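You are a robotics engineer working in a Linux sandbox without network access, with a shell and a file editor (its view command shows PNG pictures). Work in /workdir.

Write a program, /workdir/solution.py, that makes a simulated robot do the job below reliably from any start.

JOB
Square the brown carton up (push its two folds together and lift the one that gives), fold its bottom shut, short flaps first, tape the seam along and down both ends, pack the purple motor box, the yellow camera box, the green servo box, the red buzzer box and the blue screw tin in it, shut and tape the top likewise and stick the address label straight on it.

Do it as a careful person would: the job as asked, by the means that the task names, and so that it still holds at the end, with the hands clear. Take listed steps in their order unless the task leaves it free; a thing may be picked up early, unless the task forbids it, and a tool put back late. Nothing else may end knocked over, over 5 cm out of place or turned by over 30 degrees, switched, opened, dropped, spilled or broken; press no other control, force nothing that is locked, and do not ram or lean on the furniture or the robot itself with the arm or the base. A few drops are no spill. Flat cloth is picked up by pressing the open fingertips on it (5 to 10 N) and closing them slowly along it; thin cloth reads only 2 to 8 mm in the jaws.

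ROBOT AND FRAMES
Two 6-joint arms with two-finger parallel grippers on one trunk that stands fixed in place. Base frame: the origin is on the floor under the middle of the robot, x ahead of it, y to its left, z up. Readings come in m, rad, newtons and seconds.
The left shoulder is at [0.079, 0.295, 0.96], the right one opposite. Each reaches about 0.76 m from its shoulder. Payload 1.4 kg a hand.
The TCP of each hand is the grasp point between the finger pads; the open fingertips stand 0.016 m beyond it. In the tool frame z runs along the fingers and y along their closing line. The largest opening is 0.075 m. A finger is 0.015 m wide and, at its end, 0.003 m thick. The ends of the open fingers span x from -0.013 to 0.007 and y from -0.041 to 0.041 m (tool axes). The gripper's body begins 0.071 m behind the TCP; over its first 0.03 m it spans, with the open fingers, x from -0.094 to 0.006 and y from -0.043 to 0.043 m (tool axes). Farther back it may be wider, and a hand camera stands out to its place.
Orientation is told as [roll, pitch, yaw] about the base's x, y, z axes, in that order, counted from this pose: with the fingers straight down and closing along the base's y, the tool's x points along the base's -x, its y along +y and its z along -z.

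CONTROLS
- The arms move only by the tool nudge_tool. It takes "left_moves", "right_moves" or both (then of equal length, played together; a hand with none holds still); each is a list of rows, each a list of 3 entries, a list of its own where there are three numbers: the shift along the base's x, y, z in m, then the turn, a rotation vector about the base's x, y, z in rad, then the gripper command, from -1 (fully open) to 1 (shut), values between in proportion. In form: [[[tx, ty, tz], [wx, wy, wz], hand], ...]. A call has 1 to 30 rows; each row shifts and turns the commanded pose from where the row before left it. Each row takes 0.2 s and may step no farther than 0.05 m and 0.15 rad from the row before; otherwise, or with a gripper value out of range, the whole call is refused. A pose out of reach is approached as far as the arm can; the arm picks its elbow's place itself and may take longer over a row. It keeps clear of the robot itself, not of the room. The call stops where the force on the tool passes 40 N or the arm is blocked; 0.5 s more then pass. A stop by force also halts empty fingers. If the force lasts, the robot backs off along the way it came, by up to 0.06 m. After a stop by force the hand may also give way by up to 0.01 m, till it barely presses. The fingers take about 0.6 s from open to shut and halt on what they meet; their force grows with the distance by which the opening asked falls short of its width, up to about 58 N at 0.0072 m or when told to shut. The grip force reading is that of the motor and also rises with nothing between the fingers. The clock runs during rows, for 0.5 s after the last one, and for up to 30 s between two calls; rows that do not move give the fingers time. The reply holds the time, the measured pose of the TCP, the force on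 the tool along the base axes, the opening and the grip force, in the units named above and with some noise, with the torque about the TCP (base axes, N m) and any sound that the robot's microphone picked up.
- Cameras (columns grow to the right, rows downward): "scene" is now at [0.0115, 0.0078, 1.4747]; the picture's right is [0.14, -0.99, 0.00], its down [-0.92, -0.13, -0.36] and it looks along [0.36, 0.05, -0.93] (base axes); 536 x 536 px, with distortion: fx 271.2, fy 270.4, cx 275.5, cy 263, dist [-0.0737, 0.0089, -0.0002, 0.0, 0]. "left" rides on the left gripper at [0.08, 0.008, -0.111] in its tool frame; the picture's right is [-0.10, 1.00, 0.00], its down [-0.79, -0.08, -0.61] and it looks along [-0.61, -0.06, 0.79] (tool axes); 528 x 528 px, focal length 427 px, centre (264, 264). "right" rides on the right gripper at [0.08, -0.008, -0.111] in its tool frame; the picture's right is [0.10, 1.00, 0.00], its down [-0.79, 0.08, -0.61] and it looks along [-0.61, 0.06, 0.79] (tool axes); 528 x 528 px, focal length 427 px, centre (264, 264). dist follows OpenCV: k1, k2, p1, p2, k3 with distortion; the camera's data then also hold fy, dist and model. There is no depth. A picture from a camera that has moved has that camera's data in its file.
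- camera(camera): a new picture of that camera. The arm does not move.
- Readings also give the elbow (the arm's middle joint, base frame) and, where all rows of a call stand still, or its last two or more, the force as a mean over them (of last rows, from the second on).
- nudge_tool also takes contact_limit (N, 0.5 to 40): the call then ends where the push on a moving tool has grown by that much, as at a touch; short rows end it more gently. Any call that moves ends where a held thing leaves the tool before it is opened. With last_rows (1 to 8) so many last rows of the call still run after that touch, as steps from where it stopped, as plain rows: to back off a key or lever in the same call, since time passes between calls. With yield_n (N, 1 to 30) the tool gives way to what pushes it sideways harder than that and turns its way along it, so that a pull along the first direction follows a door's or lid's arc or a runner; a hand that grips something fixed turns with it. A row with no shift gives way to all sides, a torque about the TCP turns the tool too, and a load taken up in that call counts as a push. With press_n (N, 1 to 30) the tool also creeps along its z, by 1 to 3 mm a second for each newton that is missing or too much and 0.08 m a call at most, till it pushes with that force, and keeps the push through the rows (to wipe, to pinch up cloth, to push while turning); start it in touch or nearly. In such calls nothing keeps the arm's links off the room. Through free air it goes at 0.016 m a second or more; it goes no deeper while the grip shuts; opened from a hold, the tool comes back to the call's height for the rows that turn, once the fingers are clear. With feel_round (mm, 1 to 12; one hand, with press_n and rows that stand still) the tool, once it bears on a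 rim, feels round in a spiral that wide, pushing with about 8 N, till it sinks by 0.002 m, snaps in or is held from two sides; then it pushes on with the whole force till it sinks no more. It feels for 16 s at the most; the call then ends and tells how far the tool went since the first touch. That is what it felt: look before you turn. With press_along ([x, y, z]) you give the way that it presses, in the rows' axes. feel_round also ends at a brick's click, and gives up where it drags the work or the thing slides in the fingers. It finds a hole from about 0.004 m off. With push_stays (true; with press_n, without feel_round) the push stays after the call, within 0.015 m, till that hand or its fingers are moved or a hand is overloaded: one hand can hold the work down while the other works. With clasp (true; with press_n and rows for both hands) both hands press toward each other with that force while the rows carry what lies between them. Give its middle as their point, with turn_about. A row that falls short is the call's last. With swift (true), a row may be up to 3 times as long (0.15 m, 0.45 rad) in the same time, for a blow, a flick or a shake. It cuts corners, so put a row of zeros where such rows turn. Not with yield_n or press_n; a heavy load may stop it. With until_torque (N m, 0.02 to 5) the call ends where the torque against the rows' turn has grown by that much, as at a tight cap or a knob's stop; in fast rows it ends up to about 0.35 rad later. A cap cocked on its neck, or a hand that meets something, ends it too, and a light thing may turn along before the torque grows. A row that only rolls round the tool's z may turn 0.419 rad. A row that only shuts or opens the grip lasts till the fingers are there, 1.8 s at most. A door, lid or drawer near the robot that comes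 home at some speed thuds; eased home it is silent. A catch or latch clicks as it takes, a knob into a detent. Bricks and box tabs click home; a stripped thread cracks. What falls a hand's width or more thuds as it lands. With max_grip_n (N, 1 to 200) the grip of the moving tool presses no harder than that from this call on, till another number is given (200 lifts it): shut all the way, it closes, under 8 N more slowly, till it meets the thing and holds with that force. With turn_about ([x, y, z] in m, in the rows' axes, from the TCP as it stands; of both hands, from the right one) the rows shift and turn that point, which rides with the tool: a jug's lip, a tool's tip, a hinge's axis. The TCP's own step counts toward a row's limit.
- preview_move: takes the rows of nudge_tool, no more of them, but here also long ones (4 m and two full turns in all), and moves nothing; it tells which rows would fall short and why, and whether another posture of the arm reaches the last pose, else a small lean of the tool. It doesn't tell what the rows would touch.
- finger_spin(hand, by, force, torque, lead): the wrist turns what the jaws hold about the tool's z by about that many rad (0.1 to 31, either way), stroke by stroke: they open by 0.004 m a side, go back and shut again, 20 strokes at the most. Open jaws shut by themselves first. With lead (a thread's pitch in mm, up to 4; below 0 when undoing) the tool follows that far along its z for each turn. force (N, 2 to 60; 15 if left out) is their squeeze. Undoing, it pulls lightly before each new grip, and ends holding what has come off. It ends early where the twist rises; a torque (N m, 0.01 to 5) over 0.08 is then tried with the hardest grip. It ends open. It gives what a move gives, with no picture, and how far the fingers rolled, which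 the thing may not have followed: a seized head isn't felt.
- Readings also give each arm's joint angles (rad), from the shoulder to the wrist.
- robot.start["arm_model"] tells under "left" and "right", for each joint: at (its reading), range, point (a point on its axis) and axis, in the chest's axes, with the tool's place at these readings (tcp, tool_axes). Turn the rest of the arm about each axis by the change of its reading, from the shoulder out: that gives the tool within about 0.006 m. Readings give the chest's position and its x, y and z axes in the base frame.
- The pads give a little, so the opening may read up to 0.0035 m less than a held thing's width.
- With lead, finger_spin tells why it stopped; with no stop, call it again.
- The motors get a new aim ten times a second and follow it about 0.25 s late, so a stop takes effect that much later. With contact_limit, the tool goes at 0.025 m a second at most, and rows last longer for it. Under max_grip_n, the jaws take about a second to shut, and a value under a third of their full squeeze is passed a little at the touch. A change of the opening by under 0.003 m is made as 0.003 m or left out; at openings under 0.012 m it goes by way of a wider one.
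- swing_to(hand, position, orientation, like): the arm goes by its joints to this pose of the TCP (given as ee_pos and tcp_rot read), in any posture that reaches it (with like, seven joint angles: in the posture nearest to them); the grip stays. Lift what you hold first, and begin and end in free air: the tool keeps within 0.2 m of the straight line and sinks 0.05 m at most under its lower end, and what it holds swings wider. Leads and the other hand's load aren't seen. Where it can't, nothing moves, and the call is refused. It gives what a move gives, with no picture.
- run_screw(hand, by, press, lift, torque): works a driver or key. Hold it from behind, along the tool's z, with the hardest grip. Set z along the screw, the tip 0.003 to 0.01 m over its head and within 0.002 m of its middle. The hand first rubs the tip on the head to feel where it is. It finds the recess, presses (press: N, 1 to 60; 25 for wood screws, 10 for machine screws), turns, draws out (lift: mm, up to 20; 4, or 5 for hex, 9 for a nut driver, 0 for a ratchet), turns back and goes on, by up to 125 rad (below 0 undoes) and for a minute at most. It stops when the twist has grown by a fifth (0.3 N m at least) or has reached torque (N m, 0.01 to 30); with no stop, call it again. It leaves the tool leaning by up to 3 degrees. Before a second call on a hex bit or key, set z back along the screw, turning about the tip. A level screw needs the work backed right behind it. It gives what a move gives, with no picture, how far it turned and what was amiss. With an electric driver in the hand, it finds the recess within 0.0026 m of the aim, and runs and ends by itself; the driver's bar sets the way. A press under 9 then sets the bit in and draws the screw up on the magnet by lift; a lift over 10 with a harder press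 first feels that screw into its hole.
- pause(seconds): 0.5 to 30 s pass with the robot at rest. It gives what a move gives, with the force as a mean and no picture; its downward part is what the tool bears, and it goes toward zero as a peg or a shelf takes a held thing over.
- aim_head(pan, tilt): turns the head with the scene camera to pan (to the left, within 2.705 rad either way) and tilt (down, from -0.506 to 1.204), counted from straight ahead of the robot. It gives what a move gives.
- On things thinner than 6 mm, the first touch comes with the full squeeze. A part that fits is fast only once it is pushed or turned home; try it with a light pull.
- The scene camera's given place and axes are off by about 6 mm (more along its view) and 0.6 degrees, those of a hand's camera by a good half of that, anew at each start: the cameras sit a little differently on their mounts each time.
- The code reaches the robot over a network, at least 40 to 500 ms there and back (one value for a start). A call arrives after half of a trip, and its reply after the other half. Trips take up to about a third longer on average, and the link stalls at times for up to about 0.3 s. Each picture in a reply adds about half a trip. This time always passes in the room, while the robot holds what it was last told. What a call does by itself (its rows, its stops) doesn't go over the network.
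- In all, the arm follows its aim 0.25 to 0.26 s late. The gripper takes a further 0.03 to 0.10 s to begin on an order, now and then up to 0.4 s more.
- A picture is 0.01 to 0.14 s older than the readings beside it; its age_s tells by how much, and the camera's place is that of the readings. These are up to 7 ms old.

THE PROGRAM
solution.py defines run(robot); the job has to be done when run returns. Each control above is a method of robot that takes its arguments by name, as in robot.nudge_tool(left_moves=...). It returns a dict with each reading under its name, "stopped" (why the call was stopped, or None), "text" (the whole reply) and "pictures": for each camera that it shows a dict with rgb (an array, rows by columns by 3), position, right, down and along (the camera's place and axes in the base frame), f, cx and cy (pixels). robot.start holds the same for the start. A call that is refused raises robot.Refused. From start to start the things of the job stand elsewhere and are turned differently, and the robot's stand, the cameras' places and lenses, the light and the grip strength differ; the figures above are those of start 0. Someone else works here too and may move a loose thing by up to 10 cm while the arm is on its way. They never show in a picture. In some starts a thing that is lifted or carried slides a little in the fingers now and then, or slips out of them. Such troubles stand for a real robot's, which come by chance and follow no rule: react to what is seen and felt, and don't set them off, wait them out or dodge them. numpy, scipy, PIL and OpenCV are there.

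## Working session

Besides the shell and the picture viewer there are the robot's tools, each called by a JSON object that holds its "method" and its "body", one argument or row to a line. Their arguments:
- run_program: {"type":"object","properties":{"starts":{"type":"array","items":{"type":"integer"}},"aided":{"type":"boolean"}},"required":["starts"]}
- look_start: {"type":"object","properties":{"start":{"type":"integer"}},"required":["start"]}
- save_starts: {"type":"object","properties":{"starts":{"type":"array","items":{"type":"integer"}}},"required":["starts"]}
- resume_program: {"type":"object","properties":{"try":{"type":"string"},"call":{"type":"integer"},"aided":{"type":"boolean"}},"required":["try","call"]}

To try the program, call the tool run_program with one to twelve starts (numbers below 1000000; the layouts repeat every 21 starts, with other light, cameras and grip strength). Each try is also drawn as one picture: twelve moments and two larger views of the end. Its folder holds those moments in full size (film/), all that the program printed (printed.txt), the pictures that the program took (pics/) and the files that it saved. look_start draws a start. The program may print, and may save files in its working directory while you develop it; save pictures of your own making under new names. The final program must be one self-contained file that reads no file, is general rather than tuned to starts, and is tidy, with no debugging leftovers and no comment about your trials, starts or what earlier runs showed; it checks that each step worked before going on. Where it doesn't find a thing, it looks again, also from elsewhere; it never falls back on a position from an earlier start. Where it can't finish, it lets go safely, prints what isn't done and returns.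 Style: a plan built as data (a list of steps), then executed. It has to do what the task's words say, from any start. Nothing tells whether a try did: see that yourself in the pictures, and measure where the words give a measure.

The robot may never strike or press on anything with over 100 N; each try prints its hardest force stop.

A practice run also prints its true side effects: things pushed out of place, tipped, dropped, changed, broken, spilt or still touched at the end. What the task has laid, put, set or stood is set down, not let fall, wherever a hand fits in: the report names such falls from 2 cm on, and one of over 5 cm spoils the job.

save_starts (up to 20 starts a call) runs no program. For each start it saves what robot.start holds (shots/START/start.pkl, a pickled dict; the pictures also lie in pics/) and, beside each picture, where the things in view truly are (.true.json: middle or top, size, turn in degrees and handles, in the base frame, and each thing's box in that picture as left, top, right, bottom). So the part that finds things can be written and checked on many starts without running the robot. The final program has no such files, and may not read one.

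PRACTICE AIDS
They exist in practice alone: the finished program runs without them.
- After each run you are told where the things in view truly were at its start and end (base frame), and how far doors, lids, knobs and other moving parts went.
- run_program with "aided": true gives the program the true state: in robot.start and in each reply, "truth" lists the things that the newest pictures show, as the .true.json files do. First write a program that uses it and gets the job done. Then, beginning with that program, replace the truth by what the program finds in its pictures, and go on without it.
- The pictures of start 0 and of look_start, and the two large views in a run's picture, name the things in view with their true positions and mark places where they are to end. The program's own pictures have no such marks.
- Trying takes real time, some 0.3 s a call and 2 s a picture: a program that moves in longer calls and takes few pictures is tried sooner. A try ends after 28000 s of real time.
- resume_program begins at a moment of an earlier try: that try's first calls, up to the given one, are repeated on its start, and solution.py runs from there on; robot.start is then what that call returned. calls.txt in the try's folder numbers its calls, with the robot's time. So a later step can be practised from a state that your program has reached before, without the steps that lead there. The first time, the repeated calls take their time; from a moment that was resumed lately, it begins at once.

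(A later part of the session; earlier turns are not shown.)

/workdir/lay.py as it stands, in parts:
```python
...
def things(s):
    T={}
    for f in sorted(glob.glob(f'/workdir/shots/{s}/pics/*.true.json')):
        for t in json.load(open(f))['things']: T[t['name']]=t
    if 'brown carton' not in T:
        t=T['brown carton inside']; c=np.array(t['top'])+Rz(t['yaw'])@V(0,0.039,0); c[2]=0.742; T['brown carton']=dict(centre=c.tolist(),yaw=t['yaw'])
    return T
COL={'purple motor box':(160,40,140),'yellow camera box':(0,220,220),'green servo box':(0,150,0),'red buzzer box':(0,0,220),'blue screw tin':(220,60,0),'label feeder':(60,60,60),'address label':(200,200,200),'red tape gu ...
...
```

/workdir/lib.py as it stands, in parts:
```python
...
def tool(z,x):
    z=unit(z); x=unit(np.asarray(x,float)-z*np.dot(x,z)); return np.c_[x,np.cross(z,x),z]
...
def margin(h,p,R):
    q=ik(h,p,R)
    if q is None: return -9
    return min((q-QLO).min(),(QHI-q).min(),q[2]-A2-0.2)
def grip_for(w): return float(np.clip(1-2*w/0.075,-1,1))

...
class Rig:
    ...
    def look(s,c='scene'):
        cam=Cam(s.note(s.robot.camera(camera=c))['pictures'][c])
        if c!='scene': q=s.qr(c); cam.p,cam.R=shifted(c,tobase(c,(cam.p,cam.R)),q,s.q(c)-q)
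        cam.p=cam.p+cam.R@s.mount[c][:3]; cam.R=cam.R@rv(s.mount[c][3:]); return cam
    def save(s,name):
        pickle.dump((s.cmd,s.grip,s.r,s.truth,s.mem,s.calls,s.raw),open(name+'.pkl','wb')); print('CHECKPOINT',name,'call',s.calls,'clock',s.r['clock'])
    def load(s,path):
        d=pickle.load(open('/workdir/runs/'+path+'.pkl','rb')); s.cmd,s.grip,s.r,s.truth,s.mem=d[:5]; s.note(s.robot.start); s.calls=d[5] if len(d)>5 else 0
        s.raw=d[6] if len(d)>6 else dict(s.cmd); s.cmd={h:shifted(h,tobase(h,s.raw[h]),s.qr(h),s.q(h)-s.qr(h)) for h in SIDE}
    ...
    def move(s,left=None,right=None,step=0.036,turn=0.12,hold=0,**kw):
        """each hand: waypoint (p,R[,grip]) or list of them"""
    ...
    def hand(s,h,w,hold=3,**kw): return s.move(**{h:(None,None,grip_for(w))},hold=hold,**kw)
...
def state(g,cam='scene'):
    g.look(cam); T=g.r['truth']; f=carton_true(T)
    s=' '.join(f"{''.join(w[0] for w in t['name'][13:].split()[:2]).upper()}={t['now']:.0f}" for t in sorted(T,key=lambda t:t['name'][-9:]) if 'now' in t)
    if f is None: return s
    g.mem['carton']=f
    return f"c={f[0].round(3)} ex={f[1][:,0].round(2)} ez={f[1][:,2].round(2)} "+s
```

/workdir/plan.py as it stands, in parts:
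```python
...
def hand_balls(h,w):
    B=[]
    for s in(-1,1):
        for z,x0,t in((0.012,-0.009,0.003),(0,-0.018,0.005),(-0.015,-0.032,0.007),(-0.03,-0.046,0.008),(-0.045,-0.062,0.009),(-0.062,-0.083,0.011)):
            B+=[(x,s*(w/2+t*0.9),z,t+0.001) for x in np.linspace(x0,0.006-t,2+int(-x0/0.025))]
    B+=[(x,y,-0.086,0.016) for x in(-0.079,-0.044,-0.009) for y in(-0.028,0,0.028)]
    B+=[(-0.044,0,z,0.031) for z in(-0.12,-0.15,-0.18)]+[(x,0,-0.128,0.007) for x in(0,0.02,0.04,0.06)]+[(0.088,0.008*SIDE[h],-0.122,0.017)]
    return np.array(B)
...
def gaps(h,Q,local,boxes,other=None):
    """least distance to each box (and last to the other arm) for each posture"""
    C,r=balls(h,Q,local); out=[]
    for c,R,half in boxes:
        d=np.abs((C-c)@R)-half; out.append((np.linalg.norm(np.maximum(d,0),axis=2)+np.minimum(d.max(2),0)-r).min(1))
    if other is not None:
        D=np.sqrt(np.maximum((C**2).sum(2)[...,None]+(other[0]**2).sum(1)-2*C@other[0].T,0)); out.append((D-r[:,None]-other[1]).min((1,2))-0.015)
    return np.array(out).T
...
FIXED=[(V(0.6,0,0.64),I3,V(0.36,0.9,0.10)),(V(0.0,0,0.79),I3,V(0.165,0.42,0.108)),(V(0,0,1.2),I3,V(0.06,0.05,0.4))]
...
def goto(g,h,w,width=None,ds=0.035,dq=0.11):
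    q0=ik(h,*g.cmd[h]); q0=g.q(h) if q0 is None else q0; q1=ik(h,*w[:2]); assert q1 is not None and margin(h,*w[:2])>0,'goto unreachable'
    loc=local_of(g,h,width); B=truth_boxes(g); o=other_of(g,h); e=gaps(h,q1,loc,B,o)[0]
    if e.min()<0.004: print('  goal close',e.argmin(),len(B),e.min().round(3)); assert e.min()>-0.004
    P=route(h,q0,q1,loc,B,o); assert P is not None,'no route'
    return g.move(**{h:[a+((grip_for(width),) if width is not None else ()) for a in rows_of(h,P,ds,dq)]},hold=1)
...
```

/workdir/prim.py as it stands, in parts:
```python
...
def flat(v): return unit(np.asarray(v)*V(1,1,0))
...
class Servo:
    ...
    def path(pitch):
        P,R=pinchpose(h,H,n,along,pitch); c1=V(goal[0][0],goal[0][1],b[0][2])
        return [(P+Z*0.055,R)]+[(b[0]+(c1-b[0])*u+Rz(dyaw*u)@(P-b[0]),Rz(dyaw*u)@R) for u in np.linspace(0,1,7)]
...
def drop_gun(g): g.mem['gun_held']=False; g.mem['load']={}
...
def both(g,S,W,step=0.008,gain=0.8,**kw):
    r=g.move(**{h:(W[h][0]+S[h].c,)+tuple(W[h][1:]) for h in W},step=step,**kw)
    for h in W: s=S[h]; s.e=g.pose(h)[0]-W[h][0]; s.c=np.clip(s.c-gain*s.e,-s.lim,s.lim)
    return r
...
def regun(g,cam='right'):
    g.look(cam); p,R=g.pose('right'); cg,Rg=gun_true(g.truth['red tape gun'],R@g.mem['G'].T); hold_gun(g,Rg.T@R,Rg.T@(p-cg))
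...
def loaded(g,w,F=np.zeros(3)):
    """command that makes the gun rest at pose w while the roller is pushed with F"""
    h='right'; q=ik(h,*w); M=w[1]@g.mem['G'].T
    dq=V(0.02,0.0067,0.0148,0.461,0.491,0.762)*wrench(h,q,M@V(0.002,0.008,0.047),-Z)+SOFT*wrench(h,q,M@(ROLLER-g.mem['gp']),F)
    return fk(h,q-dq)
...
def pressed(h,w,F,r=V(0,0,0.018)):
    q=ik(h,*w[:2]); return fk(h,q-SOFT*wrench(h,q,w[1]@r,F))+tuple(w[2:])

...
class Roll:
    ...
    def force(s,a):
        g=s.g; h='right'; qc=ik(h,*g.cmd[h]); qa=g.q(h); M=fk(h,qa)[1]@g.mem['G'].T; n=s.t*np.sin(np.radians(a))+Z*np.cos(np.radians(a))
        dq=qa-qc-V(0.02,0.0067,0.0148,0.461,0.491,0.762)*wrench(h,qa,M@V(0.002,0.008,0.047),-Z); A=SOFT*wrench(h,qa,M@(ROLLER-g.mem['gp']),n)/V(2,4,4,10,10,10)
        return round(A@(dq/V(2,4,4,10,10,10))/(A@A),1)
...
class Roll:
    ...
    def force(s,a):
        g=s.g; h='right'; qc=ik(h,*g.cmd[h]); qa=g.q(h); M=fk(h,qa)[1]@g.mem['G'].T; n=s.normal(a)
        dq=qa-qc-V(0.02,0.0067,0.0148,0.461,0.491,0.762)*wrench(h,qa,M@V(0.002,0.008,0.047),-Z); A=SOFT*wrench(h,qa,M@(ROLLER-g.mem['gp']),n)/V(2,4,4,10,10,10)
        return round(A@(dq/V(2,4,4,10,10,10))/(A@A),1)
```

```bash
cd /workdir; cat runs/071_start4/solution.py; echo -----; cat runs/072_start4/solution.py; echo ----; cat runs/072_start4/printed.txt | tail -30; cat see.py; CROP=215,170,140 python see.py 072 2 528 -2:
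```

```text
import sys; sys.path.insert(0,'/workdir')
from prim import *
def run(robot):
    g=Rig(robot); g.load('070_start4/a'); st(g); c,t=box(g); n=np.cross(t,Z); r=Roll(g,c,t); r.b=g.mem['b']
    def info(tag,a=0): print(tag,r.force(a),guninfo(g,t)[20:])
    r.go(-0.135,-0.008,78); B=g.cmd['left']; g.move(left=(B[0]+t*0.03,B[1]))
    HP=lambda z,w:holdpose(c,t,0.03,z,30,w)
    goto(g,'left',HP(0.115,0.055),0.055); s=Servo(g,'left'); s.go(HP(0.10,0.055))
    for z in(0.085,0.07,0.058,0.05): s.go(HP(z,0.055-(0.085-z)*0.5))
    A=HP(0.047,0.036); A=(A[0]+s.c*V(1,1,0),)+A[1:]; g.move(left=pressed('left',A,Z*16),step=0.005,turn=0.03,hold=2); print(g.force('left'),(g.pose('left')[0]-A[0])*1000,st(g)); r.c,_=box(g)
    r.go(-0.128,-0.008,78); g.mem.update(b=r.b,A=A); g.save('a')
    r.go(-0.124,-0.008,78,-90,1); r.go(-0.124,-0.008,78,-90,4.5); info('wall',-90)
    for z in(0.005,0.02,0.032,0.04,0.042): r.go(-0.124,z,78,-90,4.5); info(z,-90)
    r.d={}; r.go(-0.125,0.042,78); info('rest',-90)
    for a in(-90,-45,0): r.go(-0.1135+0.0125*np.sin(np.radians(a)),0.047+0.0125*np.cos(np.radians(a)),77)
    r.go(-0.108,0.058,76); info('over'); r.go(-0.108,0.057,76,0,4.5); r.go(-0.098,0.057,76,0,4.5); info('press')
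    g.move(left=A,step=0.008); p,R=A[:2]; g.move(left=[(p+Z*0.02,R),(p+Z*0.025+n*0.11+t*0.04,R,1.0)],step=0.02); g.mem['b']=r.b; g.save('b')
    for S in np.arange(-0.07,0.09,0.03): r.go(S,0.057,np.interp(S,[-0.1,0.1],[74,43]),0,4.5); info(round(S,2))
    r.go(0.095,0.057,43,0,4.5)
    w=toppress(g,c,t); goto(g,'left',(w[0]+Z*0.03,w[1]),0); s=Servo(g,'left'); s.go((w[0]+Z*0.008,w[1])); w=(w[0]+s.c*V(1,1,0),w[1]); g.move(left=w,step=0.01); g.move(left=pressed('left',w,Z*18),step=0.005,turn=0.03,hold=2); print(g.force('left'),g.pose('left')[0]-w[0]); g.mem.update(b=r.b,w=w,d=r.d); g.save('c')
    r.go(0.105,0.057,41,0,4.5); info(105); r.d={}; r.go(0.105,0.059,41); info('off')
    for a in(0,45,90): r.go(0.1135+0.0125*np.sin(np.radians(a)),0.047+0.0125*np.cos(np.radians(a)),38)
    r.go(0.126,0.04,38); info('side',90)
    for z,F in((0.04,1.5),(0.04,4.5),(0.028,4.5),(0.015,4.5),(0,4.5),(-0.008,4.5)): r.go(0.124,z,38,90,F); info(z,90)
    g.mem.update(b=r.b,d=r.d); g.save('d')
    for e in(46,54,62): r.go(0.124+max(0,e-52)*0.0006,-0.008,e,90,2.9); info(e,90)
    p,R=g.cmd['right']; g.move(right=[(p+t*0.07,R)],step=0.01); print('away'); g.move(right=[(p+t*0.07+Z*0.09,R)],step=0.01)
    g.move(left=[w,(w[0]+Z*0.03,w[1])],step=0.01); park(g,'left'); goto(g,'right',gunpose(g,V(0.5,-0.3,0.9),t,50)); print(st(g)); g.save('e')
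-----
import sys; sys.path.insert(0,'/workdir')
from prim import *
def run(robot):
    g=Rig(robot); g.load('071_start4/a'); c,t=box(g); n=np.cross(t,Z); r=Roll(g,c,t); r.b=g.mem['b']; A=g.mem['A']
    def info(tag): s=guninfo(g,t); print(tag,r.F,(r.e*1000).round(),'dc',local(g,r.c,t),s[s.index('true'):s.index('w.z')])
    r.go(-0.124,-0.008,78,-90,1); r.go(-0.124,-0.008,78,-90,4.5,left=pressed('left',A,Z*16+t*3.5)); info('wall')
    for z in(0.008,0.024,0.036,0.04): r.go(-0.124,z,78,-90,4.5)
    info(z); r.go(-0.126,0.04,78,left=pressed('left',A,Z*10)); info('rest')
    for a in(-90,-45,0): r.go(-0.1135+0.0135*np.sin(np.radians(a)),0.047+0.0135*np.cos(np.radians(a)),77)
    r.go(-0.103,0.059,76); info('over'); r.go(-0.103,0.057,76,0,2); r.go(-0.103,0.057,76,0,4.5); info('press'); r.go(-0.095,0.057,76,0,4.5)
    g.move(left=A,step=0.008); p,R=A[:2]; g.move(left=[(p+Z*0.02,R),(p+Z*0.025+n*0.11+t*0.04,R,1.0)],step=0.02); g.mem.update(b=r.b,c=r.c); g.save('b')
    for S in np.arange(-0.07,0.09,0.03): r.go(S,0.057,np.interp(S,[-0.1,0.1],[74,43]),0,4.5)
    r.go(0.092,0.057,43,0,4.5); info(92)
    w=toppress(g,c,t); goto(g,'left',(w[0]+Z*0.03,w[1]),0); s=Servo(g,'left'); s.go((w[0]+Z*0.008,w[1])); w=(w[0]+s.c*V(1,1,0),w[1]); g.move(left=w,step=0.01); g.move(left=pressed('left',w,Z*18),step=0.005,turn=0.03,hold=2); print(g.force('left'),g.pose('left')[0]-w[0]); g.mem.update(b=r.b,w=w,c=r.c); g.save('c')
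    r.go(0.103,0.057,41,0,4.5); info(103); r.go(0.103,0.060,41); info('off')
    for a in(0,45,90): r.go(0.1135+0.0135*np.sin(np.radians(a)),0.047+0.0135*np.cos(np.radians(a)),38)
    r.go(0.127,0.037,38); info('side')
    r.go(0.124,0.037,38,90,1.5); r.go(0.124,0.037,38,90,4.5,left=pressed('left',w,Z*18-t*3)); info('press')
    for z in(0.024,0.008,-0.008): r.go(0.124,z,38,90,4.5); info(z)
    g.mem.update(b=r.b,c=r.c); g.save('d')
    for e in(46,54,62): r.go(0.124+max(0,e-52)*0.0006,-0.008,e,90,2.9); info(e)
    p,R=g.cmd['right']; g.move(right=[(p+t*0.07,R)],left=pressed('left',w,Z*10),step=0.01); print('away'); g.move(right=[(p+t*0.07+Z*0.09,R)],step=0.01)
    g.move(left=[w,(w[0]+Z*0.03,w[1])],step=0.01); park(g,'left'); goto(g,'right',gunpose(g,V(0.5,-0.3,0.9),t,50)); print(st(g)); g.save('e')
----
  SOUND heard rip
  SOUND heard rip
  SOUND heard rip
  SOUND heard rip
  SOUND heard rip
  SOUND heard rip
  SOUND heard rip
92 3.9 [-1. -0.  0.] dc [ 1.3  0.2 -4.1] true [93.1 -3.  56.6] e 41 
toppress (-0.03, 20, -20, 330) [0.002  0.0294] 0.048590189912956716
[-3.7  1.8  8.6] [-0.0042  0.0063 -0.0035]
CHECKPOINT c call 275 clock 350.7
103 4.2 [ 1. -1.  0.] dc [ 1.6  0.6 -3. ] true [105.2  -2.6  55.7] e 40 
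off 0 [-0.  2.  0.] dc [ 1.6  0.6 -3. ] true [108.9  -5.   58.5] e 41 
side 0 [1. 0. 1.] dc [ 1.6  0.6 -3. ] true [129.2  -4.6  37. ] e 37 
  SOUND heard rip
press 4.2 [ 4. -5. -0.] dc [-2.1  0.6 -3. ] true [123.5  -2.5  36.4] e 38 
  SOUND heard rip
0.024 4.5 [ 1. -2. -0.] dc [-3.3  0.6 -3. ] true [122.8  -4.2  24.3] e 39 
0.008 4.7 [ 1. -1. -2.] dc [-3.6  0.8 -2.9] true [123.9  -6.5   7.2] e 39 
  SOUND heard rip
-0.008 4.7 [ 0.  0. -1.] dc [-3.9  0.6 -3. ] true [122.5  -6.4  -7.7] e 39 
CHECKPOINT d call 293 clock 363.2
46 3.2 [3. 7. 2.] dc [-3.9  0.6 -3. ] true [124.2 -12.8  -8.1] e 47 
  SOUND heard snap
54 3.5 [ 0. 10.  4.] dc [-3.5  0.4 -3.3] true [127.6 -14.2  -6.2] e 55 
62 3.4 [ 1. 10.  6.] dc [-3.5  0.4 -3.3] true [132.7 -13.   -4.1] e 63 
away
  SHORT right hand row 6 (row 6: the arm would meet the other arm; short by 0.004 m and 0.0 rad)
c=[ 0.454 -0.012  0.861] yaw=162 up=-1.00 LW=88 FB=90 LB=92 BB=90
CHECKPOINT e call 305 clock 381.3
"""see.py [run] cols size sel...: montage of a run's pics; scene pics are cropped to the table. sel: index ranges a:b or globs"""
import sys,glob,cv2,numpy as np,os
a=sys.argv[1:]; run=sorted(glob.glob('/workdir/runs/*'))[-1]
if '_' in a[0] or len(a[0])==3: run=glob.glob('/workdir/runs/'+a.pop(0)+'*')[0]
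cols,size=int(a[0]),int(a[1]); P=sorted(glob.glob(run+'/pics/*.png')); F=[]
for s in a[2:]:
    if ':' in s: F+=P[slice(*[int(x) if x else None for x in s.split(':')])]
    else: F+=sorted(glob.glob(f'{run}/pics/{s}.png'))or sorted(glob.glob(f'{run}/{s}.png'))or sorted(glob.glob(f'{run}/{s}'))
ims=[]
for f in F:
    im=cv2.imread(f)
    if 'scene' in os.path.basename(f) and '/pics/' in f: x,y,w=[int(v) for v in os.environ.get('CROP','150,80,250').split(',')]; im=im[y:y+w,x:x+w]
    im=cv2.resize(im,(size,size*im.shape[0]//im.shape[1]),interpolation=cv2.INTER_CUBIC if im.shape[1]<size else cv2.INTER_AREA); im=(255*(im/255.)**float(os.environ.get('GAM',0.7))).astype(np.uint8)
    cv2.putText(im,os.path.basename(f)[:-4],(3,14),0,0.5,(0,255,255),1); ims.append(im)
H=max(i.shape[0] for i in ims); ims=[np.pad(i,((0,H-i.shape[0]),(0,0),(0,0))) for i in ims]; ims+=[ims[0]*0]*(-len(ims)%cols)
cv2.imwrite('/workdir/v/a.png',np.vstack([np.hstack(ims[i:i+cols]) for i in range(0,len(ims),cols)])); print(run,len(P),'pics')
/workdir/runs/072_start4 17 pics
```

View /workdir/v/a.png

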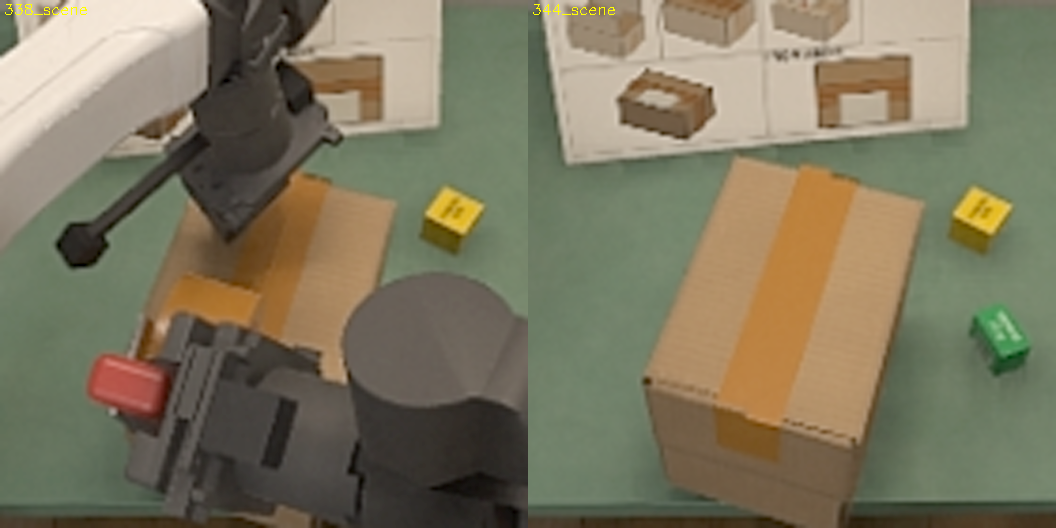

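View /workdir/start0/pics/000_scene.png

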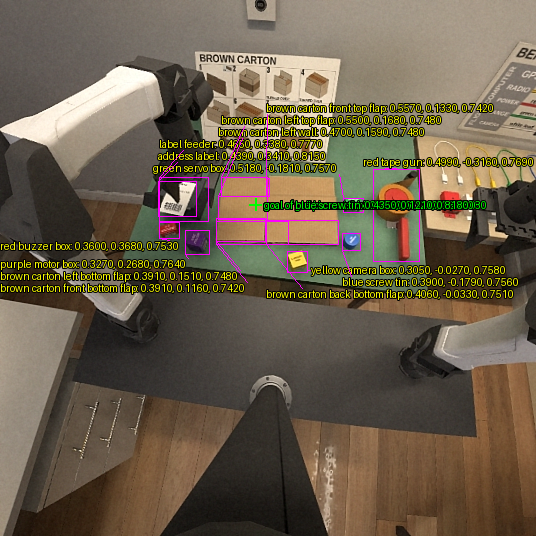

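```bash
cd /workdir
cat lay.py; python - <<'E'
import json,glob
for f in sorted(glob.glob('/workdir/shots/4/pics/*scene*.true.json')):
    T=json.load(open(f))
    T=T if isinstance(T,list) else T.get('things',T)
    for t in T:
        if 'flap' in t['name'] or 'wall' in t['name']: continue
        print(t)
E
ls v | head -50
```

```text
from lib import *
import glob
def things(s):
    T={}
    for f in sorted(glob.glob(f'/workdir/shots/{s}/pics/*.true.json')):
        for t in json.load(open(f))['things']: T[t['name']]=t
    if 'brown carton' not in T:
        t=T['brown carton inside']; c=np.array(t['top'])+Rz(t['yaw'])@V(0,0.039,0); c[2]=0.742; T['brown carton']=dict(centre=c.tolist(),yaw=t['yaw'])
    return T
COL={'purple motor box':(160,40,140),'yellow camera box':(0,220,220),'green servo box':(0,150,0),'red buzzer box':(0,0,220),'blue screw tin':(220,60,0),'label feeder':(60,60,60),'address label':(200,200,200),'red tape gun':(0,100,255)}
if __name__=='__main__':
    S=380; ims=[]
    for s in range(21):
        T=things(s); im=np.full((int(0.68*S),int(1.05*S),3),255,np.uint8)
        px=lambda P:np.round(np.c_[(0.55-P[:,1])*S,(0.85-P[:,0])*S]).astype(np.int32)
        # table from ortho picture
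        cam=load_cam(f'shots/{s}/pics/000_scene.png'); jj,ii=np.meshgrid(np.arange(im.shape[1]),np.arange(im.shape[0]))
        uv=cam.project(np.stack([0.85-ii/S,0.55-jj/S,0*ii+0.74],-1)).astype(np.float32)
        im=cv2.remap(cam.rgb[...,::-1],uv[...,0],uv[...,1],cv2.INTER_LINEAR); im=(255*(im/255.)**0.7).astype(np.uint8)
        def rect(c,yaw,x0,x1,y0,y1,col):
            P=np.array([[x0,y0,0],[x1,y0,0],[x1,y1,0],[x0,y1,0]])@Rz(yaw).T+c; cv2.polylines(im,[px(P)],True,col,1)
        for n,c in COL.items():
            if n in T: t=T[n]; a,b=np.array(t['size'][:2])/2; rect(np.array(t['centre']),t['yaw'],-a,a,-b,b,c)
        t=T['brown carton']; rect(np.array(t['centre']),t['yaw'],-0.11,0.26,-0.12,0.12,(255,255,255))
        for x in (0.3,0.5,0.7):
            for y in (-0.3,0,0.3): cv2.drawMarker(im,tuple(int(v) for v in px(np.array([[x,y]]))[0]),(255,0,255),0,6)
        cv2.putText(im,str(s),(5,20),0,0.7,(0,255,255),2); ims.append(im)
    ims+=[ims[0]*0]*3
    cv2.imwrite('v/a.png',np.vstack([np.hstack(ims[i:i+4]) for i in range(0,24,4)]))
{'name': 'brown carton', 'centre': [0.453, 0.122, 0.742], 'size': [0.22, 0.091, 0.004], 'yaw': -90.0, 'tilt': 0, 'foot_top_z': [0.74, 0.743]}
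{'name': 'purple motor box', 'centre': [0.457, 0.342, 0.764], 'size': [0.045, 0.045, 0.048], 'yaw': 11.0, 'tilt': 0, 'foot_top_z': [0.74, 0.788], 'box': [198, 262, 216, 281]}
{'name': 'brown carton inside', 'top': [0.414, 0.122, 0.818], 'size': [0.208, 0.138], 'yaw': -90.0}
{'name': 'yellow camera box', 'centre': [0.638, -0.199, 0.758], 'size': [0.042, 0.042, 0.036], 'yaw': -35.0, 'tilt': 0, 'foot_top_z': [0.74, 0.776], 'box': [360, 242, 378, 261]}
{'name': 'green servo box', 'centre': [0.503, -0.2, 0.757], 'size': [0.05, 0.03, 0.034], 'yaw': -158.0, 'tilt': 0, 'foot_top_z': [0.74, 0.774], 'box': [362, 274, 379, 294]}
{'name': 'red buzzer box', 'centre': [0.374, 0.324, 0.753], 'size': [0.052, 0.028, 0.026], 'yaw': 97.0, 'tilt': 0, 'foot_top_z': [0.74, 0.766], 'box': [195, 289, 215, 301]}
{'name': 'blue screw tin', 'centre': [0.631, -0.108, 0.756], 'size': [0.044, 0.044, 0.032], 'yaw': -2.0, 'tilt': 0, 'foot_top_z': [0.74, 0.772], 'box': [336, 243, 351, 257]}
{'name': 'address label', 'centre': [0.608, 0.371, 0.815], 'size': [0.076, 0.114, 0.0], 'yaw': -114.0, 'tilt': 0, 'foot_top_z': [0.814, 0.816]}
{'name': 'red tape gun', 'centre': [0.534, -0.318, 0.769], 'size': [0.307, 0.125, 0.058], 'yaw': 3.0, 'tilt': 0, 'foot_top_z': [0.74, 0.798], 'handles': [[0.441, -0.339, 0.769]], 'box': [384, 240, 426, 326]}
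a.png
b.png
ba53.pkl
c.png
```

```bash
cd /workdir; python lay.py; python - <<'E'
from lay import *
for s in range(21):
    T=things(s); o=f"{s:2d} "
    for n in COL:
        if n in T: t=T[n]; o+=f"{n.split()[0][:3]}({t['centre'][0]:.2f},{t['centre'][1]:.2f},{t['yaw']:.0f}) "
    t=T['brown carton']; print(o+f"C({t['centre'][0]:.2f},{t['centre'][1]:.2f},{t['yaw']:.0f})")
E
```

```text
 0 pur(0.33,0.27,173) yel(0.30,-0.03,-64) gre(0.52,-0.18,-82) red(0.36,0.37,116) blu(0.39,-0.18,145) lab(0.47,0.34,-95) add(0.44,0.34,-95) red(0.50,-0.32,-1) C(0.47,0.12,-84)
 1 pur(0.43,0.39,102) yel(0.48,-0.18,-88) gre(0.41,-0.19,-86) red(0.46,0.45,3) blu(0.61,-0.16,-83) lab(0.57,0.34,-90) add(0.55,0.34,-90) red(0.56,-0.30,2) C(0.52,0.14,-90)
 2 pur(0.44,0.33,169) yel(0.45,-0.15,-100) gre(0.39,-0.25,171) red(0.42,0.42,-129) blu(0.52,-0.18,-99) lab(0.57,0.35,-119) add(0.54,0.36,-119) C(0.49,0.14,-99)
 3 pur(0.49,0.27,-114) yel(0.50,-0.23,149) gre(0.41,-0.20,-119) red(0.50,0.40,1) add(0.64,0.29,-73) red(0.58,-0.35,-5) C(0.54,0.08,-104)
 4 pur(0.46,0.34,11) yel(0.64,-0.20,-35) gre(0.50,-0.20,-158) red(0.37,0.32,97) blu(0.63,-0.11,-2) add(0.61,0.37,-114) red(0.53,-0.32,3) C(0.45,0.12,-90)
 5 pur(0.43,0.32,174) yel(0.50,-0.20,-109) gre(0.41,-0.15,-101) red(0.52,0.45,-84) blu(0.60,-0.15,-107) add(0.61,0.37,-79) red(0.56,-0.31,-1) C(0.51,0.15,-73)
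 6 pur(0.37,0.34,4) yel(0.37,-0.19,-81) gre(0.61,-0.19,-42) red(0.36,0.44,180) blu(0.51,-0.19,-65) lab(0.50,0.35,-79) add(0.47,0.35,-79) C(0.53,0.11,-105)
 7 pur(0.49,0.32,-114) yel(0.54,-0.20,83) gre(0.42,-0.13,-23) red(0.47,0.45,17) blu(0.67,-0.15,-75) add(0.59,0.38,-99) red(0.58,-0.31,2) C(0.55,0.14,-107)
 8 pur(0.46,0.36,-120) yel(0.45,-0.27,-167) gre(0.32,-0.37,95) red(0.35,0.34,57) blu(0.56,-0.26,14) lab(0.52,0.24,-90) add(0.49,0.24,-90) red(0.51,-0.40,2) C(0.47,0.04,-90)
 9 pur(0.42,0.39,-52) yel(0.61,-0.13,23) gre(0.35,-0.06,24) red(0.35,0.48,173) blu(0.51,-0.14,-111) add(0.55,0.41,-75) red(0.55,-0.26,3) C(0.43,0.20,-66)
10 pur(0.37,0.22,-31) yel(0.46,-0.27,50) gre(0.34,-0.23,-28) red(0.39,0.33,98) blu(0.57,-0.30,79) lab(0.54,0.26,-69) add(0.52,0.25,-69) C(0.50,0.05,-87)
11 pur(0.38,0.35,180) yel(0.50,-0.28,-7) gre(0.45,-0.27,87) red(0.54,0.29,-61) blu(0.70,-0.18,-2) add(0.65,0.25,-111) C(0.46,0.07,-65)
12 pur(0.36,0.28,-124) yel(0.52,-0.23,94) gre(0.43,-0.23,-44) red(0.45,0.29,76) blu(0.64,-0.19,-22) add(0.55,0.28,-85) red(0.53,-0.35,3) C(0.52,0.08,-106)
13 pur(0.41,0.23,-100) yel(0.56,-0.16,-144) gre(0.37,-0.13,28) red(0.35,0.36,135) blu(0.47,-0.14,6) lab(0.54,0.33,-98) add(0.51,0.33,-98) red(0.52,-0.31,1) C(0.45,0.06,-1)
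14 pur(0.36,0.32,102) yel(0.42,-0.13,-61) gre(0.35,-0.12,-99) red(0.39,0.41,59) blu(0.59,-0.13,89) lab(0.53,0.41,-120) add(0.51,0.42,-120) red(0.48,-0.25,0) C(0.52,0.20,-89)
15 pur(0.36,0.41,-114) yel(0.45,-0.20,-102) gre(0.35,-0.18,-127) red(0.38,0.30,-80) blu(0.66,-0.15,81) lab(0.53,0.33,-80) add(0.50,0.33,-80) C(0.46,0.12,-99)
16 pur(0.42,0.29,125) yel(0.45,-0.23,-90) gre(0.37,-0.25,-179) red(0.37,0.36,6) blu(0.55,-0.23,-80) add(0.52,0.32,-66) C(0.49,0.06,-88)
17 pur(0.42,0.27,-73) yel(0.50,-0.22,-118) gre(0.40,-0.25,71) red(0.45,0.37,23) lab(0.62,0.32,-74) add(0.59,0.31,-74) C(0.49,0.08,-84)
18 pur(0.48,0.41,-78) yel(0.57,-0.23,-76) gre(0.34,-0.23,-44) red(0.37,0.30,71) blu(0.42,-0.22,-152) add(0.49,0.29,-90) red(0.51,-0.35,2) C(0.46,0.09,-90)
19 pur(0.32,0.35,-88) yel(0.48,-0.28,-85) gre(0.31,-0.28,-6) red(0.32,0.22,-114) blu(0.57,-0.26,94) lab(0.50,0.23,-87) add(0.47,0.23,-87) C(0.39,0.02,-81)
20 pur(0.39,0.26,-142) yel(0.48,-0.23,-88) gre(0.42,-0.22,98) red(0.46,0.33,-2) blu(0.56,-0.21,-54) lab(0.57,0.29,-90) add(0.55,0.29,-90) red(0.56,-0.35,2) C(0.52,0.09,-90)
```

View /workdir/v/a.png

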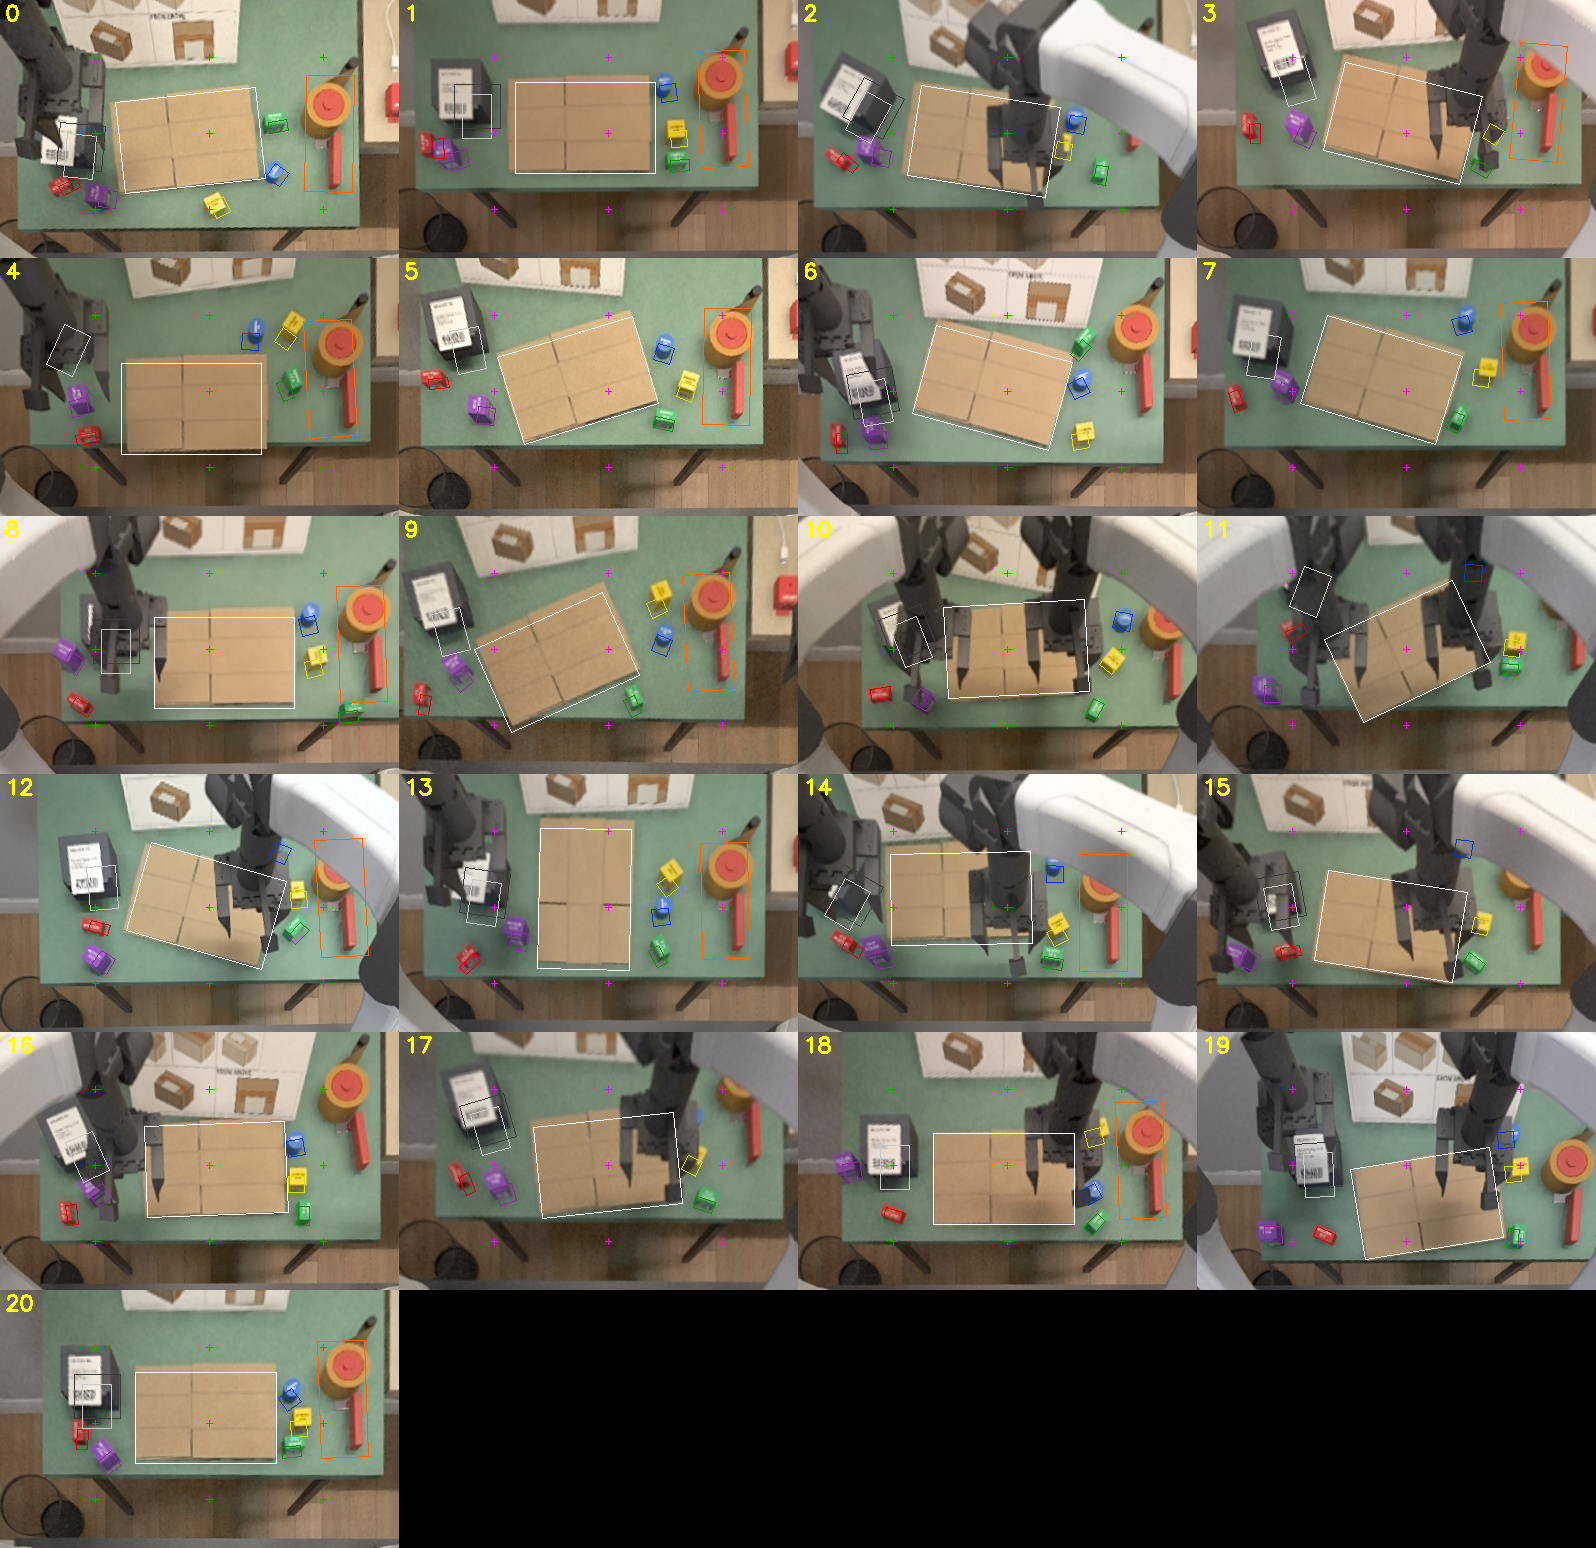

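```bash
cd /workdir; cat > t21.py <<'E'
from prim import *
def clasp(h,P,n,pitch,beta,gap=0):
    n=n*SIDE[h]; b=np.radians(beta); R=rv(-n*SIDE[h]*np.radians(pitch))@tool(-Z*np.cos(b)-n*np.sin(b),Z)
    return at(P+n*(0.078+gap),R,V(0.006,0,0.016))
for cx,cy in((0.40,0),(0.45,0),(0.5,0),(0.54,0.05)):
  for yaw in (0,-17):
    for beta in(35,45,55):
        n=Rz(yaw)@Y; o=f"{cx} {cy} {yaw} b{beta} "
        for z,p in((.849,-10),(.849,0),(.849,10),(.91,45),(.853,90),(.80,80),(.80,90),(.8,100)):
            m=[]
            for h in SIDE:
                w=clasp(h,V(cx,cy,z),n,p,beta); mm=margin(h,*w)
                gp=gaps(h,ik(h,*w),hand_balls(h,0.075),FIXED[:2]).min() if mm>-1 else -1
                m.append((mm,gp))
            o+=f" {min(a[0] for a in m):5.2f}/{min(a[1] for a in m)*1000:3.0f}"
        print(o)
E
python t21.py
```

```text
0.4 0 0 b35   0.22/ 93  0.21/100  0.20/ 93  0.25/125 -0.72/  9 -0.61/  4 -0.83/  1 -0.98/ -9
0.4 0 0 b45   0.25/ 81  0.24/ 89  0.24/ 81  0.29/119 -0.62/ 34 -0.53/ -0 -0.72/  1 -0.88/ -7
0.4 0 0 b55   0.26/ 61  0.25/ 69  0.25/ 61  0.31/105 -0.49/ 54 -0.41/ -4 -0.60/  1 -0.76/ -5
0.4 0 -17 b35  -0.21/ 92 -0.23/100 -0.22/ 93 -0.08/ 97 -0.90/-38 -0.78/-36 -0.98/-38 -1.13/-1000
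0.4 0 -17 b45  -0.25/ 81 -0.24/ 89 -0.22/ 81 -0.02/ 87 -0.89/-25 -0.82/-24 -0.98/-25 -1.10/-1000
0.4 0 -17 b55  -0.34/ 61 -0.30/ 69 -0.25/ 61  0.01/ 69 -0.82/ -6 -0.78/ -4 -0.91/ -5 -1.02/-1000
0.45 0 0 b35   0.26/ 93  0.24/100  0.24/ 93  0.28/123 -0.48/ 54 -0.37/  4 -0.59/  1 -0.76/ -9
0.45 0 0 b45   0.28/ 81  0.27/ 89  0.27/ 81  0.32/119 -0.39/ 54 -0.29/ -0 -0.50/  1 -0.67/ -7
0.45 0 0 b55   0.29/ 61  0.28/ 69  0.28/ 61  0.33/105 -0.28/ 54 -0.20/ -4 -0.39/  1 -0.55/ -5
0.45 0 -17 b35  -0.17/ 74 -0.18/ 87 -0.17/ 93 -0.02/117 -0.65/  6 -0.55/  4 -0.76/  1 -0.92/-11
0.45 0 -17 b45  -0.20/ 70 -0.19/ 81 -0.17/ 81  0.02/112 -0.63/ 21 -0.56/ -0 -0.74/  1 -0.88/ -8
0.45 0 -17 b55  -0.29/ 61 -0.26/ 69 -0.21/ 61  0.04/102 -0.55/ 43 -0.52/ -4 -0.66/  1 -0.79/ -6
0.5 0 0 b35   0.28/ 86  0.27/ 96  0.27/ 93  0.31/119 -0.28/ 54 -0.16/  4 -0.38/  1 -0.56/ -9
0.5 0 0 b45   0.30/ 81  0.30/ 89  0.30/ 81  0.34/115 -0.19/ 54 -0.09/ -0 -0.29/  1 -0.47/ -7
0.5 0 0 b55   0.31/ 61  0.31/ 69  0.31/ 61  0.35/105 -0.09/ 54  0.00/ -4 -0.19/  1 -0.36/ -5
0.5 0 -17 b35  -9.00/-1000 -0.14/ 65 -0.13/ 81  0.02/110 -0.44/ 52 -0.34/  4 -0.55/  1 -0.72/-12
0.5 0 -17 b45  -9.00/-1000 -0.16/ 57 -0.13/ 73  0.05/103 -0.41/ 54 -0.34/ -0 -0.52/  1 -0.66/ -9
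0.5 0 -17 b55  -9.00/-1000 -0.22/ 46 -0.18/ 61  0.06/ 93 -0.34/ 54 -0.30/ -4 -0.45/  1 -0.57/ -6
0.54 0.05 0 b35   0.18/ 70  0.17/ 84  0.17/ 93  0.24/115 -0.13/ 54  0.00/  4 -0.23/  1 -0.43/ -9
0.54 0.05 0 b45   0.18/ 69  0.17/ 81  0.17/ 81  0.25/110 -0.04/ 54  0.09/ -0 -0.13/  1 -0.33/ -7
0.54 0.05 0 b55   0.14/ 61  0.14/ 69  0.15/ 61  0.25/103  0.07/ 54  0.16/ -4 -0.02/  1 -0.22/ -5
0.54 0.05 -17 b35  -9.00/-1000 -9.00/-1000 -0.22/ 61 -0.03/102 -0.20/ 54 -0.09/  4 -0.30/  1 -0.47/-14
0.54 0.05 -17 b45  -9.00/-1000 -9.00/-1000 -9.00/-1000 -0.00/ 92 -0.18/ 54 -0.11/ -0 -0.28/  1 -0.43/-12
0.54 0.05 -17 b55  -9.00/-1000 -9.00/-1000 -9.00/-1000 -0.00/ 78 -0.13/ 54 -0.09/ -4 -0.23/  1 -0.35/-12
```

```bash
cd /workdir; cat > t21.py <<'E'
from prim import *
def clasp(h,P,n,pitch,beta,sx,half=0.078):
    n=n*SIDE[h]; b=np.radians(beta); R=rv(-n*SIDE[h]*np.radians(pitch))@tool(-Z*np.cos(b)-n*np.sin(b),Z*sx)
    return at(P+n*half,R,V(0.006 if sx>0 else -0.013,0,0.016))
for half in(0.078,0.1135):
 for cx,cy,yaw in((0.42,0,0),(0.47,0,0),(0.52,0.0,0),(0.47,0.05,-15)):
  for sx in(1,-1):
    o=f"{half} {cx} {cy} {yaw} sx{sx} "
    for beta in(30,45,55,65,75):
        n=Rz(yaw)@Y; o+=f" | b{beta}"
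        for z in (0.85,0.80):
            ok=[]
            for p in range(-90,180,5):
                good=True
                for h in SIDE:
                    w=clasp(h,V(cx,cy,z),n,p,beta,sx,half)
                    good=good and margin(h,*w)>0.05 and gaps(h,ik(h,*w),hand_balls(h,0.075),FIXED[:2]).min()>0.005
                if good: ok.append(p)
            o+=f" {min(ok):3d}..{max(ok):3d}" if ok else '     -   '
    print(o)
E
python t21.py
```

```text
0.078 0.42 0 0 sx1  | b30 -35.. 65 -40.. 60 | b45 -40.. 65 -45.. 50 | b55 -50.. 65 -20.. 20 | b65 -55.. 70     -    | b75 -65.. 75     -   
0.078 0.42 0 0 sx-1  | b30 -25.. 70 -30.. 60 | b45 -35.. 65 -40.. 55 | b55 -40.. 60 -45.. 55 | b65 -50.. 60 -50.. 55 | b75 -60.. 60 -60.. 50
0.078 0.47 0 0 sx1  | b30 -25.. 70 -30.. 65 | b45 -35.. 70 -35.. 50 | b55 -40.. 75 -20.. 20 | b65 -45.. 80     -    | b75 -60.. 85     -   
0.078 0.47 0 0 sx-1  | b30 -20.. 70 -25.. 65 | b45 -25.. 70 -30.. 60 | b55 -30.. 70 -35.. 60 | b65 -40.. 70 -40.. 60 | b75 -50.. 70  50.. 60
0.078 0.52 0.0 0 sx1  | b30 -15.. 75 -20.. 70 | b45 -25.. 80 -25.. 50 | b55 -30.. 85 -20.. 20 | b65 -35.. 90     -    | b75 -45.. 95     -   
0.078 0.52 0.0 0 sx-1  | b30 -10.. 75 -10.. 70 | b45 -15.. 75 -20.. 70 | b55 -20.. 75 -25.. 70 | b65 -30.. 75 -30.. 70 | b75 -40.. 80  50.. 75
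0.078 0.47 0.05 -15 sx1  | b30  65.. 70  65.. 65 | b45  55.. 65     -    | b55  55.. 65     -    | b65  55.. 60     -    | b75     -        -   
0.078 0.47 0.05 -15 sx-1  | b30  -5.. 75 -10.. 70 | b45  -5.. 70 -10.. 65 | b55  -5.. 65 -10.. 55 | b65     -     -5.. -5 | b75     -        -   
0.1135 0.42 0 0 sx1  | b30 -30.. 65 -35.. 60 | b45 -40.. 65 -45.. 50 | b55 -45.. 70 -20.. 20 | b65 -50.. 75     -    | b75 -55.. 75     -   
0.1135 0.42 0 0 sx-1  | b30 -25.. 65 -30.. 60 | b45 -35.. 65 -35.. 55 | b55 -35.. 60 -40.. 55 | b65 -40.. 65 -45.. 55 | b75 -45.. 65  50.. 55
0.1135 0.47 0 0 sx1  | b30 -25.. 70 -30.. 65 | b45 -30.. 75 -35.. 50 | b55 -35.. 75 -20.. 20 | b65 -40.. 80     -    | b75 -45.. 85     -   
0.1135 0.47 0 0 sx-1  | b30 -20.. 70 -25.. 65 | b45 -25.. 70 -30.. 60 | b55 -30.. 70 -30.. 60 | b65 -30.. 70 -35.. 65 | b75 -35.. 70  50.. 65
0.1135 0.52 0.0 0 sx1  | b30 -15.. 75 -20.. 70 | b45 -20.. 80 -25.. 50 | b55 -25.. 85 -20.. 20 | b65 -30.. 90     -    | b75 -35.. 95     -   
0.1135 0.52 0.0 0 sx-1  | b30 -10.. 75 -15.. 70 | b45 -15.. 75 -20.. 70 | b55 -20.. 75 -20.. 70 | b65 -20.. 75 -25.. 70 | b75 -25.. 80  50.. 75
0.1135 0.47 0.05 -15 sx1  | b30  60.. 70  60.. 60 | b45  50.. 60  50.. 50 | b55  50.. 60     -    | b65  50.. 55     -    | b75     -        -   
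0.1135 0.47 0.05 -15 sx-1  | b30  -5.. 75 -10.. 70 | b45  -5.. 65 -10.. 60 | b55   0.. 60  -5.. 10 | b65     -        -    | b75     -        -   
```

```bash
cd /workdir; cat >> prim.py <<'E'
def park_gun(g):
    h='right'; regun(g); Rg=Rz(73); c=V(0.48,-0.325,0.769)-Rg@V(0.036,0.008,0); w=(c+Rg@g.mem['gp'],Rg@g.mem['G'])
    goto(g,h,(w[0]+Z*0.09,w[1])); s=Servo(g,h); s.go(loaded(g,(w[0]+Z*0.03,w[1])),step=0.02); s.go(loaded(g,(w[0]+Z*0.002,w[1])),step=0.01,hold=1); g.hand(h,0.06); drop_gun(g)
    g.move(right=(g.cmd[h][0]+Z*0.12,None)); g.look(); print(g.truth['red tape gun'])
def clasppose(h,P,n,pitch,beta=52,gap=0):
    m=n*SIDE[h]; b=np.radians(beta); R=rv(-n*np.radians(pitch))@tool(-Z*np.cos(b)-m*np.sin(b),-Z)
    return at(P+m*(0.078+gap),R,V(-0.013,0,0.016))
def roll_over(g,x1,z1,width,lift,F=5):
    state(g); c,R=g.mem['carton']; n=flat(R[:,1]); n=n*np.sign(n[1]); yaw=np.degrees(np.arctan2(-n[0],n[1])); c1=V(x1,0.02,z1)
    def W(h,u,p0,gap=0,F=0,dz=0):
        m=Rz(-yaw*u)@n; w=clasppose(h,c+(c1-c)*u+Z*dz,m,p0+90*u,gap=gap); return (pressed(h,w,m*SIDE[h]*F,V(-0.013,0,0.016)) if F else w)+(grip_for(width),)
    ms={p0:min(margin(h,*W(h,u,p0,dz=d)[:2]) for h in SIDE for u,d in((0,0),(0,lift),(.5,lift),(1,lift/2),(1,0))) for p0 in range(-45,0,5)}; p0=max(ms,key=ms.get); print('p0',p0,ms[p0])
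    for h in SIDE: goto(g,h,W(h,0,p0,0.03),width)
    S={h:Servo(g,h) for h in SIDE}; both(g,S,{h:W(h,0,p0,0.008) for h in SIDE})
    def go(L,**kw): g.move(**{h:[(lambda w:(w[0]+S[h].c*0.5,)+w[1:])(W(h,u,p0,gap,f,dz)) for u,gap,f,dz in L] for h in SIDE},**kw)
    def info(t): print(t,*[g.force(h) for h in SIDE],state(g)[:75])
    go([(0,0,F,0)],step=0.006,hold=1); info('clasp')
    go([(0,0,F,0.02)]+[(u,0,F,0.02+(lift-0.02)*np.sin(np.pi*u)) for u in np.linspace(0.1,0.5,5)],step=0.015,turn=0.08); info('half')
    go([(u,0,F,0.02+(lift-0.02)*np.sin(np.pi*u)) for u in np.linspace(0.6,1,5)],step=0.015,turn=0.08); info('turned')
    go([(1,0,F,0)],step=0.006,hold=1); info('down'); go([(1,0.03,0,0)],step=0.008); info('free')
E
cat > solution.py <<'E'
import sys; sys.path.insert(0,'/workdir')
from prim import *
def run(robot):
    g=Rig(robot); g.load('072_start4/e'); park_gun(g); g.save('a')
    roll_over(g,0.48,0.8535,0.06,0.07); g.save('b')
    roll_over(g,0.50,0.7865,0.06,0.06); g.save('c')
E
```

```text
(no output)
```

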